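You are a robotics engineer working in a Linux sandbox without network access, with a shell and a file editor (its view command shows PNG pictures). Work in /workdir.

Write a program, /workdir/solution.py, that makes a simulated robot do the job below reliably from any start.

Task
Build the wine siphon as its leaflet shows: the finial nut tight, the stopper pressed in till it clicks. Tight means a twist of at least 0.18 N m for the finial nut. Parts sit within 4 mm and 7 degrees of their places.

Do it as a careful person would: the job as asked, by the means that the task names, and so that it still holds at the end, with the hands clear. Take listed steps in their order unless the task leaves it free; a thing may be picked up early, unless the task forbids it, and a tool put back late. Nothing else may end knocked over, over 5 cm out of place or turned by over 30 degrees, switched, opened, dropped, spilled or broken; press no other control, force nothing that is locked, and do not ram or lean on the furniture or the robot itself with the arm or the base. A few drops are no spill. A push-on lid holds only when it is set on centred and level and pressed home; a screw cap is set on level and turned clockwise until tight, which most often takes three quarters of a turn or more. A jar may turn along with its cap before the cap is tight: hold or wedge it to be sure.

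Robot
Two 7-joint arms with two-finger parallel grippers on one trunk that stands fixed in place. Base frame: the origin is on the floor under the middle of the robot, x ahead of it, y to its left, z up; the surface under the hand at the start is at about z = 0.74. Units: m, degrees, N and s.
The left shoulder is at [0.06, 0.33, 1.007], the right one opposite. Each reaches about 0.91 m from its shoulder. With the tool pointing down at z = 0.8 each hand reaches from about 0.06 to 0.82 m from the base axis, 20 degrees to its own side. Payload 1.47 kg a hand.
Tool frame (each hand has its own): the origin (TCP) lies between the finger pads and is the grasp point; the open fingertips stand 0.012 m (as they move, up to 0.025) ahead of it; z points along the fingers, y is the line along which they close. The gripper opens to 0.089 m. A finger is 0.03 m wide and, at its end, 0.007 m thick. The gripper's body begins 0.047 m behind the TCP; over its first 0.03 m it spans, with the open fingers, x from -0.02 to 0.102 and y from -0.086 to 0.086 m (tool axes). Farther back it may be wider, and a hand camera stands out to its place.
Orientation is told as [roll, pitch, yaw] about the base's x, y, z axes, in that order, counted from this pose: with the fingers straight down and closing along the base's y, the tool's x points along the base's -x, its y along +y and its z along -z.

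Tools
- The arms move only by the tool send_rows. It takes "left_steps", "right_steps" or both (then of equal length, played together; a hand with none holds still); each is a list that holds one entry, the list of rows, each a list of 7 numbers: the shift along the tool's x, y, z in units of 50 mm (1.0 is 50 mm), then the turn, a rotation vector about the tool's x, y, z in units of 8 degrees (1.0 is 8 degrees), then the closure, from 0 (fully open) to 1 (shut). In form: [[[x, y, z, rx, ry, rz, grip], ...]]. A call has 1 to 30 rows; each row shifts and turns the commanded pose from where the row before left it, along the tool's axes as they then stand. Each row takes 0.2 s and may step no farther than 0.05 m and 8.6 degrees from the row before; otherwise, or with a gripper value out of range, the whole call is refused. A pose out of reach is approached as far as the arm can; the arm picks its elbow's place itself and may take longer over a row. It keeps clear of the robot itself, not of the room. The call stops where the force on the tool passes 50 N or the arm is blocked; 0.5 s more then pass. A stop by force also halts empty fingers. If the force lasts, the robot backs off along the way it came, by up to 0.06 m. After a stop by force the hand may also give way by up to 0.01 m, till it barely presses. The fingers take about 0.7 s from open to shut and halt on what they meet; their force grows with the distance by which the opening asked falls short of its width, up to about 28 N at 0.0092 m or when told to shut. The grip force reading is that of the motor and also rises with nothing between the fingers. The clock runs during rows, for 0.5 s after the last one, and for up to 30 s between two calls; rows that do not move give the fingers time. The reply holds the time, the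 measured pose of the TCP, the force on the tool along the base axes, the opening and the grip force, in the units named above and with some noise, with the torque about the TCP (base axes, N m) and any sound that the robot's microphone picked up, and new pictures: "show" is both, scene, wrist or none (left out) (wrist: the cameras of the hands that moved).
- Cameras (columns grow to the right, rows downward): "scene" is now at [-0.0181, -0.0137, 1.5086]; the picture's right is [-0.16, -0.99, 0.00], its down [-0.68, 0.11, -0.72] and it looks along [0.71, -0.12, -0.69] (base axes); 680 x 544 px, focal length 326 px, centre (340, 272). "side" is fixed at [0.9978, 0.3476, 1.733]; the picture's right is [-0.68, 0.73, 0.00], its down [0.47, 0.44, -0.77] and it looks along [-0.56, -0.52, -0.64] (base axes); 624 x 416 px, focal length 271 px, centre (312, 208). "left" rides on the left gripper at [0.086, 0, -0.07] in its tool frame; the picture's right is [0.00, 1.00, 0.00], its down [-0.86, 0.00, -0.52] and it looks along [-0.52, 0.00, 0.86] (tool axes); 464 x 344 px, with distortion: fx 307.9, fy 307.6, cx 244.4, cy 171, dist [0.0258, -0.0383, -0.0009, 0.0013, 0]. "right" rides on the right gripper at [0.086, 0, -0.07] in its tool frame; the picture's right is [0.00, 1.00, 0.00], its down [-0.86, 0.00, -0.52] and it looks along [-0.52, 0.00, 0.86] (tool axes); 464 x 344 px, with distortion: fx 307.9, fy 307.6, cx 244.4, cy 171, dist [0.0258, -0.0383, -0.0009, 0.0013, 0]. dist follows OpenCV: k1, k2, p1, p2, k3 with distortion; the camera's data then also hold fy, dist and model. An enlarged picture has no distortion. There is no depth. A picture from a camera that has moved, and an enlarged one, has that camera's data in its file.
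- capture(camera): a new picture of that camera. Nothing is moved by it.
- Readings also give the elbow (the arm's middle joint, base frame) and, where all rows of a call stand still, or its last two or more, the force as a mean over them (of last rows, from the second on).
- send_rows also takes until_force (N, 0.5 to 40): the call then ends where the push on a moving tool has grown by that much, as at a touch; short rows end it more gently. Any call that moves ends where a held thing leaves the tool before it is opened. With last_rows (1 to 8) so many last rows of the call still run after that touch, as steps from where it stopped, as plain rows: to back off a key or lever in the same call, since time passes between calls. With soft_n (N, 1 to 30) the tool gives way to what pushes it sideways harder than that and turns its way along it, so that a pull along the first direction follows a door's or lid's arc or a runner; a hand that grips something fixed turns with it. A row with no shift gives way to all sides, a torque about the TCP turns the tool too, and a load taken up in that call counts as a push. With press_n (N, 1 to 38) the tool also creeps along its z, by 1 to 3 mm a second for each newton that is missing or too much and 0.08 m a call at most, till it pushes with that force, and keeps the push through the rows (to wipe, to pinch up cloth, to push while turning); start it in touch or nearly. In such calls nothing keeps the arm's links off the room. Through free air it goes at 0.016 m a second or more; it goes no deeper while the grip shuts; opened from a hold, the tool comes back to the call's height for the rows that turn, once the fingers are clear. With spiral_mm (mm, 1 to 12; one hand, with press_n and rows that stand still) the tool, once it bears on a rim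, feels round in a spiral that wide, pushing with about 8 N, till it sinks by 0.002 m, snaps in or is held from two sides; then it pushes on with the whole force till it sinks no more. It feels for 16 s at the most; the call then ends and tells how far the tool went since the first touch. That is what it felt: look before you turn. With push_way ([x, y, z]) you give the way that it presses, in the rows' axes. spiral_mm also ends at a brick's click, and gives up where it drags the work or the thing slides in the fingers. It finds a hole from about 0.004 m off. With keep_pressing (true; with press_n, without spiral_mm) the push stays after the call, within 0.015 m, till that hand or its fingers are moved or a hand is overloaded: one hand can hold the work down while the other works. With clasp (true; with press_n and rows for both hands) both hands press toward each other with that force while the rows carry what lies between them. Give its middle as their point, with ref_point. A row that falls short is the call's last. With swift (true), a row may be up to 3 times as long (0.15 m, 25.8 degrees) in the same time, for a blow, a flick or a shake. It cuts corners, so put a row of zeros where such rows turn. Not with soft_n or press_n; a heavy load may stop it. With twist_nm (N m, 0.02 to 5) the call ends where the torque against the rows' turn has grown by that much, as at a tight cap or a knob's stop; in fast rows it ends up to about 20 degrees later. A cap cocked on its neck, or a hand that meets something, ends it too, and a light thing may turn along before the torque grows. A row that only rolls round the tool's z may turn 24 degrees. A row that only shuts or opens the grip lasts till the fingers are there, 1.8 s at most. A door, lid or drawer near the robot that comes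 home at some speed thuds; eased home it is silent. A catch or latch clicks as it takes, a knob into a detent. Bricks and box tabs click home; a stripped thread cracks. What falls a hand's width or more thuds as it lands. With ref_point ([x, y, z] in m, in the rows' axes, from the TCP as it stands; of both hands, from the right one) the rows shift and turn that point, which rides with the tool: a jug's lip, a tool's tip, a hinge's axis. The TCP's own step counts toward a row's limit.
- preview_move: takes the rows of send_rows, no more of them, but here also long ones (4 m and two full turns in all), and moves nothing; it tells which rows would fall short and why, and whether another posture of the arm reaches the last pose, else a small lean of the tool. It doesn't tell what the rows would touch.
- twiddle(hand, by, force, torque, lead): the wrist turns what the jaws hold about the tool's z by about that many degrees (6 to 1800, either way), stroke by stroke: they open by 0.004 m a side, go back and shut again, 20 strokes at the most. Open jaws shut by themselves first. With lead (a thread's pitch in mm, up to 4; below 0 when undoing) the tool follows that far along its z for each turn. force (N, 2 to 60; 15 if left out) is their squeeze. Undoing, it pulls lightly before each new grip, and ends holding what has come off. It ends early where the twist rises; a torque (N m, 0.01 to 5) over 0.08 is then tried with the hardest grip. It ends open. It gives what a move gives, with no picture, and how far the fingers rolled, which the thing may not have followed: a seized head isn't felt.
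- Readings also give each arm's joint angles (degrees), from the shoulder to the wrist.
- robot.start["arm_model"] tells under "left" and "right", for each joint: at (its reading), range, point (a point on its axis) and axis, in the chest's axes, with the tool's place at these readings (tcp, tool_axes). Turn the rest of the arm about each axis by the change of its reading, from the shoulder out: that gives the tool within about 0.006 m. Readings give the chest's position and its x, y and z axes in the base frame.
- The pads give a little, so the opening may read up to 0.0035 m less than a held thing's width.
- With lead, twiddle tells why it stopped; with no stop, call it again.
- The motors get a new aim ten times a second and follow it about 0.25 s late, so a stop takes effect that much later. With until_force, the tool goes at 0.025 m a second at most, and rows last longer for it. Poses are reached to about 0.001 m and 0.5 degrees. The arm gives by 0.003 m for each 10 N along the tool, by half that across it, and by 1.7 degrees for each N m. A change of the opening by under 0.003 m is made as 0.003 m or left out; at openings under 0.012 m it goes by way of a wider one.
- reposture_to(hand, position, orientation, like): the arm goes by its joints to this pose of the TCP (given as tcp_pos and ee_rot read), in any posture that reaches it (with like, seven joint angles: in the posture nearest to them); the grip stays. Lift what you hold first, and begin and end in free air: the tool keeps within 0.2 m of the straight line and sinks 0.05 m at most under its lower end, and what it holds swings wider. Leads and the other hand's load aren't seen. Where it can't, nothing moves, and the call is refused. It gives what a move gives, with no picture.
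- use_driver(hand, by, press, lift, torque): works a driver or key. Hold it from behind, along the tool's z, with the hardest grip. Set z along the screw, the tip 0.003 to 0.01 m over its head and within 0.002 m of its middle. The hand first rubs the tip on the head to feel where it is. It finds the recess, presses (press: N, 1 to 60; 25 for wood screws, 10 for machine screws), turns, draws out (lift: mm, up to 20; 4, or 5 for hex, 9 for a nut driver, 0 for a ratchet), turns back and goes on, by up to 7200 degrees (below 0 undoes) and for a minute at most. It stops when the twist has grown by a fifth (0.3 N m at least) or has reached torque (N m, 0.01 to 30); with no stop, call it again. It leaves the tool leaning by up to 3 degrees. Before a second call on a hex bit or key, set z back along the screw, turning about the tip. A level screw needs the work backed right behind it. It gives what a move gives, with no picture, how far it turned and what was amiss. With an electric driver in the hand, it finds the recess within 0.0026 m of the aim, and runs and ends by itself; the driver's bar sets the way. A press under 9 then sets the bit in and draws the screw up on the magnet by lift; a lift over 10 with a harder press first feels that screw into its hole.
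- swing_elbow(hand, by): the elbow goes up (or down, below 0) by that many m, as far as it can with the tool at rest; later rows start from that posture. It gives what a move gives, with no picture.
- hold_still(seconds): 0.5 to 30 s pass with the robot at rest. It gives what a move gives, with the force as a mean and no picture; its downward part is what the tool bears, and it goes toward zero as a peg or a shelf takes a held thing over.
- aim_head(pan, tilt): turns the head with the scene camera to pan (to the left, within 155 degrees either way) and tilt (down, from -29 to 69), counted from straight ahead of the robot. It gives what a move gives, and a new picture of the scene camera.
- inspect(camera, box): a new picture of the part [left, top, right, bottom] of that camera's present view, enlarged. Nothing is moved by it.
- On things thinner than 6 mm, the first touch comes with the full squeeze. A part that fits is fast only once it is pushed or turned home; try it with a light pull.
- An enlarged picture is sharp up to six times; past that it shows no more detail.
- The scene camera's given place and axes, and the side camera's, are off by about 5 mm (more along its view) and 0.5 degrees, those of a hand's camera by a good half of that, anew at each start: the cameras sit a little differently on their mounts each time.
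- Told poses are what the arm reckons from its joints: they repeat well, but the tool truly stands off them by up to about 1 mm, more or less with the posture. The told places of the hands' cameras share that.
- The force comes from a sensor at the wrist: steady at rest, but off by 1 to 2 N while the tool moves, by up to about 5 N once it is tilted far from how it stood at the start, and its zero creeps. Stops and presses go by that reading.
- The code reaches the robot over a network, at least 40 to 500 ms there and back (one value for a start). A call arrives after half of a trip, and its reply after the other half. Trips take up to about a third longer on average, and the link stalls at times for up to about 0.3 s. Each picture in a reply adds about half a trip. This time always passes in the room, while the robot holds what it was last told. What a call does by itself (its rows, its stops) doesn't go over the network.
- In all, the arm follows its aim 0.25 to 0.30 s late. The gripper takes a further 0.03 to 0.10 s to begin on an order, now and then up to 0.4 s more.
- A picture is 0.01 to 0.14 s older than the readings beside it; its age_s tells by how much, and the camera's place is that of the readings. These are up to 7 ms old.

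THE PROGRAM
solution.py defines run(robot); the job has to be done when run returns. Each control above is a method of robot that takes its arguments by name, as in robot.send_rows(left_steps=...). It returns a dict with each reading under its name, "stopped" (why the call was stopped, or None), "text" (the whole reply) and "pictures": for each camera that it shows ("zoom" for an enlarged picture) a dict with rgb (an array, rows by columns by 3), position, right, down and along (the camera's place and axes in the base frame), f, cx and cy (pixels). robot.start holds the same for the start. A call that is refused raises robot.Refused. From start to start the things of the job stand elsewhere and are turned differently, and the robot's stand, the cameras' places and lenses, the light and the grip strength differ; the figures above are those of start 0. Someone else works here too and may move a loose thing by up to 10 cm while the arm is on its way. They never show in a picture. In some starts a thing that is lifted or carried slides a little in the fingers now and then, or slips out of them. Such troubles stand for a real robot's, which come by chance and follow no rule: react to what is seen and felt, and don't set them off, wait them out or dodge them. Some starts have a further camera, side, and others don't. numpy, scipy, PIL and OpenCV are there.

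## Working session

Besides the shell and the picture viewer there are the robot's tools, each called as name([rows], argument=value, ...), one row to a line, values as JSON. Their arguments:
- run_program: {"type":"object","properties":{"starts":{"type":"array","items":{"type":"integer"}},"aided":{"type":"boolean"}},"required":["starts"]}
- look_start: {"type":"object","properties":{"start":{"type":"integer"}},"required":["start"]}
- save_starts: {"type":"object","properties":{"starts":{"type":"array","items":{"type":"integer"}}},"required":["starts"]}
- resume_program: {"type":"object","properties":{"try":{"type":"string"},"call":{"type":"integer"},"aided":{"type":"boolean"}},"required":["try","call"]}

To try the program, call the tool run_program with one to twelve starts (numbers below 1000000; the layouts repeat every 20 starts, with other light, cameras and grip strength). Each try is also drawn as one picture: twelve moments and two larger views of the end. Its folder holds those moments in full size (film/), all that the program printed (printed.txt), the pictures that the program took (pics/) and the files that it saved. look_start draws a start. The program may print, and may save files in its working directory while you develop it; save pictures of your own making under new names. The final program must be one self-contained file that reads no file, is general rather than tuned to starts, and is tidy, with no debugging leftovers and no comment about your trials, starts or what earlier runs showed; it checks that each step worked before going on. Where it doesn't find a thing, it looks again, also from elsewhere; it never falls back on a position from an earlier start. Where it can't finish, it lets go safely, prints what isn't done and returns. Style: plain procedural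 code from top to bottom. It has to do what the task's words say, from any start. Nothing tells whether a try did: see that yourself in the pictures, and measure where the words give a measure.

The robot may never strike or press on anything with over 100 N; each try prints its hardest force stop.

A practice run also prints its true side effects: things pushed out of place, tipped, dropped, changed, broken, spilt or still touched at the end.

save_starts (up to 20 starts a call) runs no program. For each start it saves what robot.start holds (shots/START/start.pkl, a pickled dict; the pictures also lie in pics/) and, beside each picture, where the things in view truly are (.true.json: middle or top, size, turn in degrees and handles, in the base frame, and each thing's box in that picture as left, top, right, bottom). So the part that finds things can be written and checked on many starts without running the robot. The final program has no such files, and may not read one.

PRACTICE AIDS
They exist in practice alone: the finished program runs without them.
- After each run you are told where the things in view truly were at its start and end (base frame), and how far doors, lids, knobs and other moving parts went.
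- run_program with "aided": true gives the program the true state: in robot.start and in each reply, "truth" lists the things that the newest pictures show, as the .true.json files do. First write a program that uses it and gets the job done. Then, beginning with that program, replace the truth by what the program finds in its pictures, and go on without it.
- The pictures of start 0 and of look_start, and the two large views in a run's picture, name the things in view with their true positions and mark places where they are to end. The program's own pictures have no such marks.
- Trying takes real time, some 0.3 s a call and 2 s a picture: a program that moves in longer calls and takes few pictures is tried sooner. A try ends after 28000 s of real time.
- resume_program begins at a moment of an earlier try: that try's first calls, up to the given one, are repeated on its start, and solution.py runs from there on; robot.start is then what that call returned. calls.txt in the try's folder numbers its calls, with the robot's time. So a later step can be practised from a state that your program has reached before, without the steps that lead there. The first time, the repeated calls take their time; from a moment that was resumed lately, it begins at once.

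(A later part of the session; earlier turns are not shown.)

View /tmp/a.png

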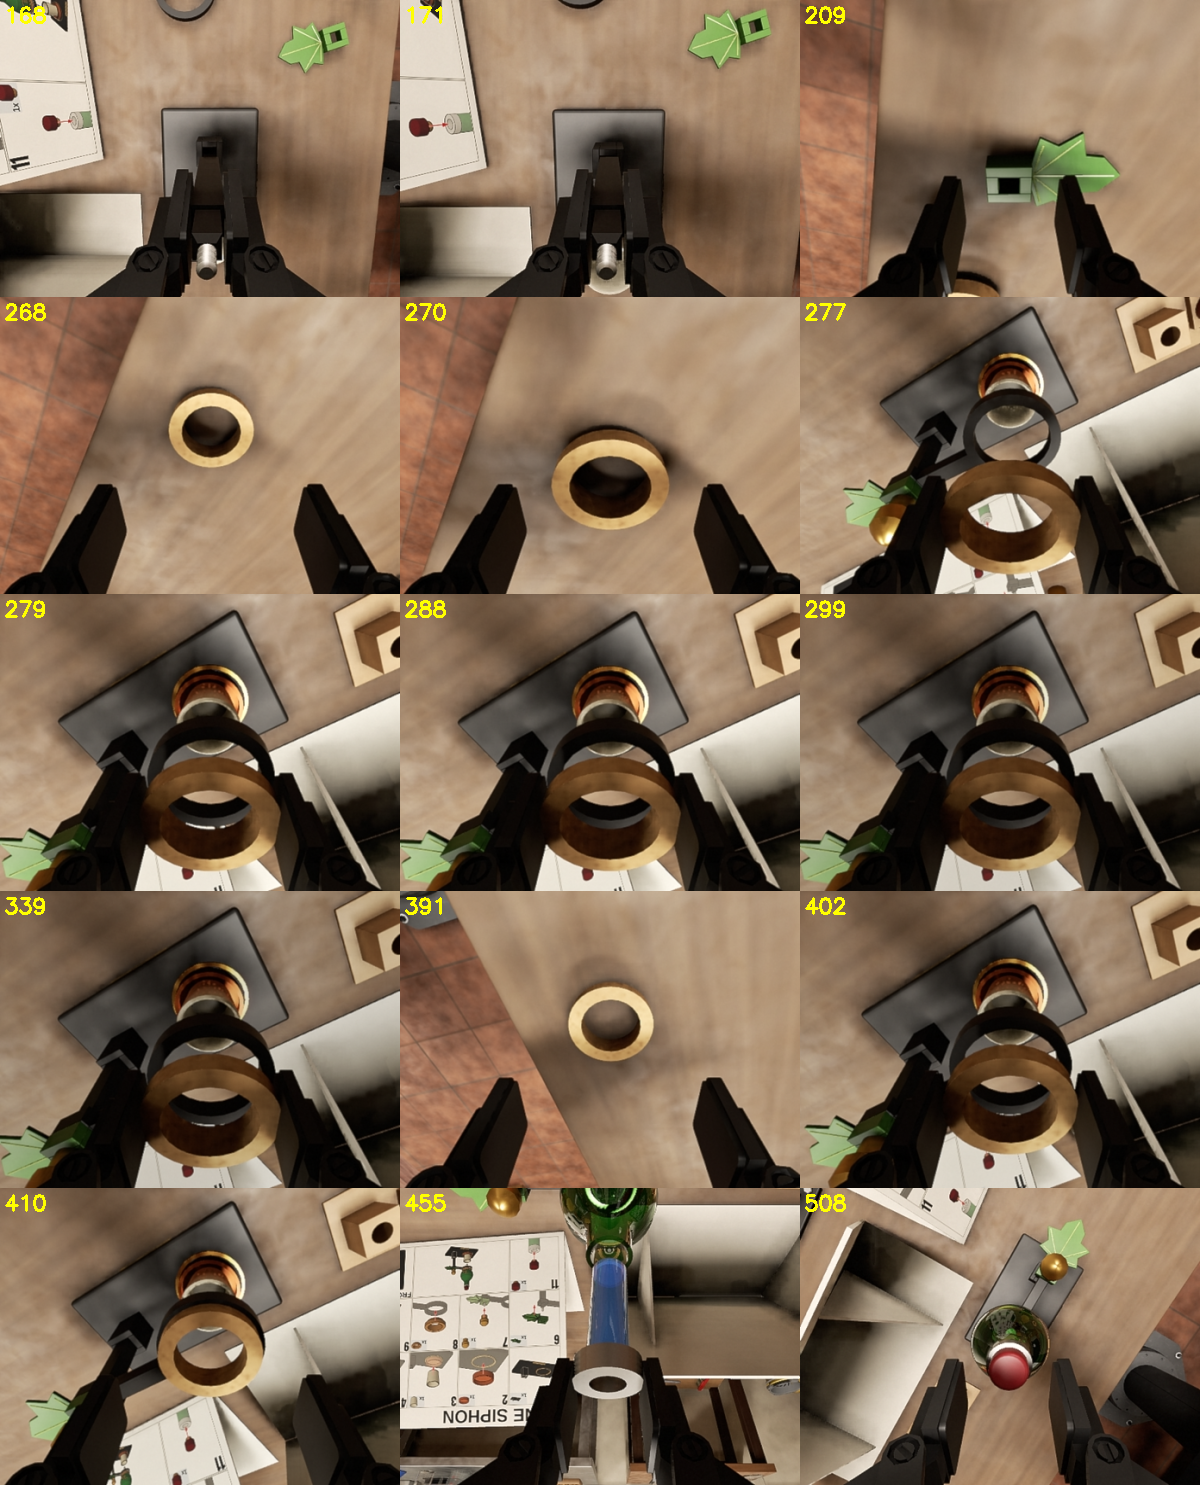

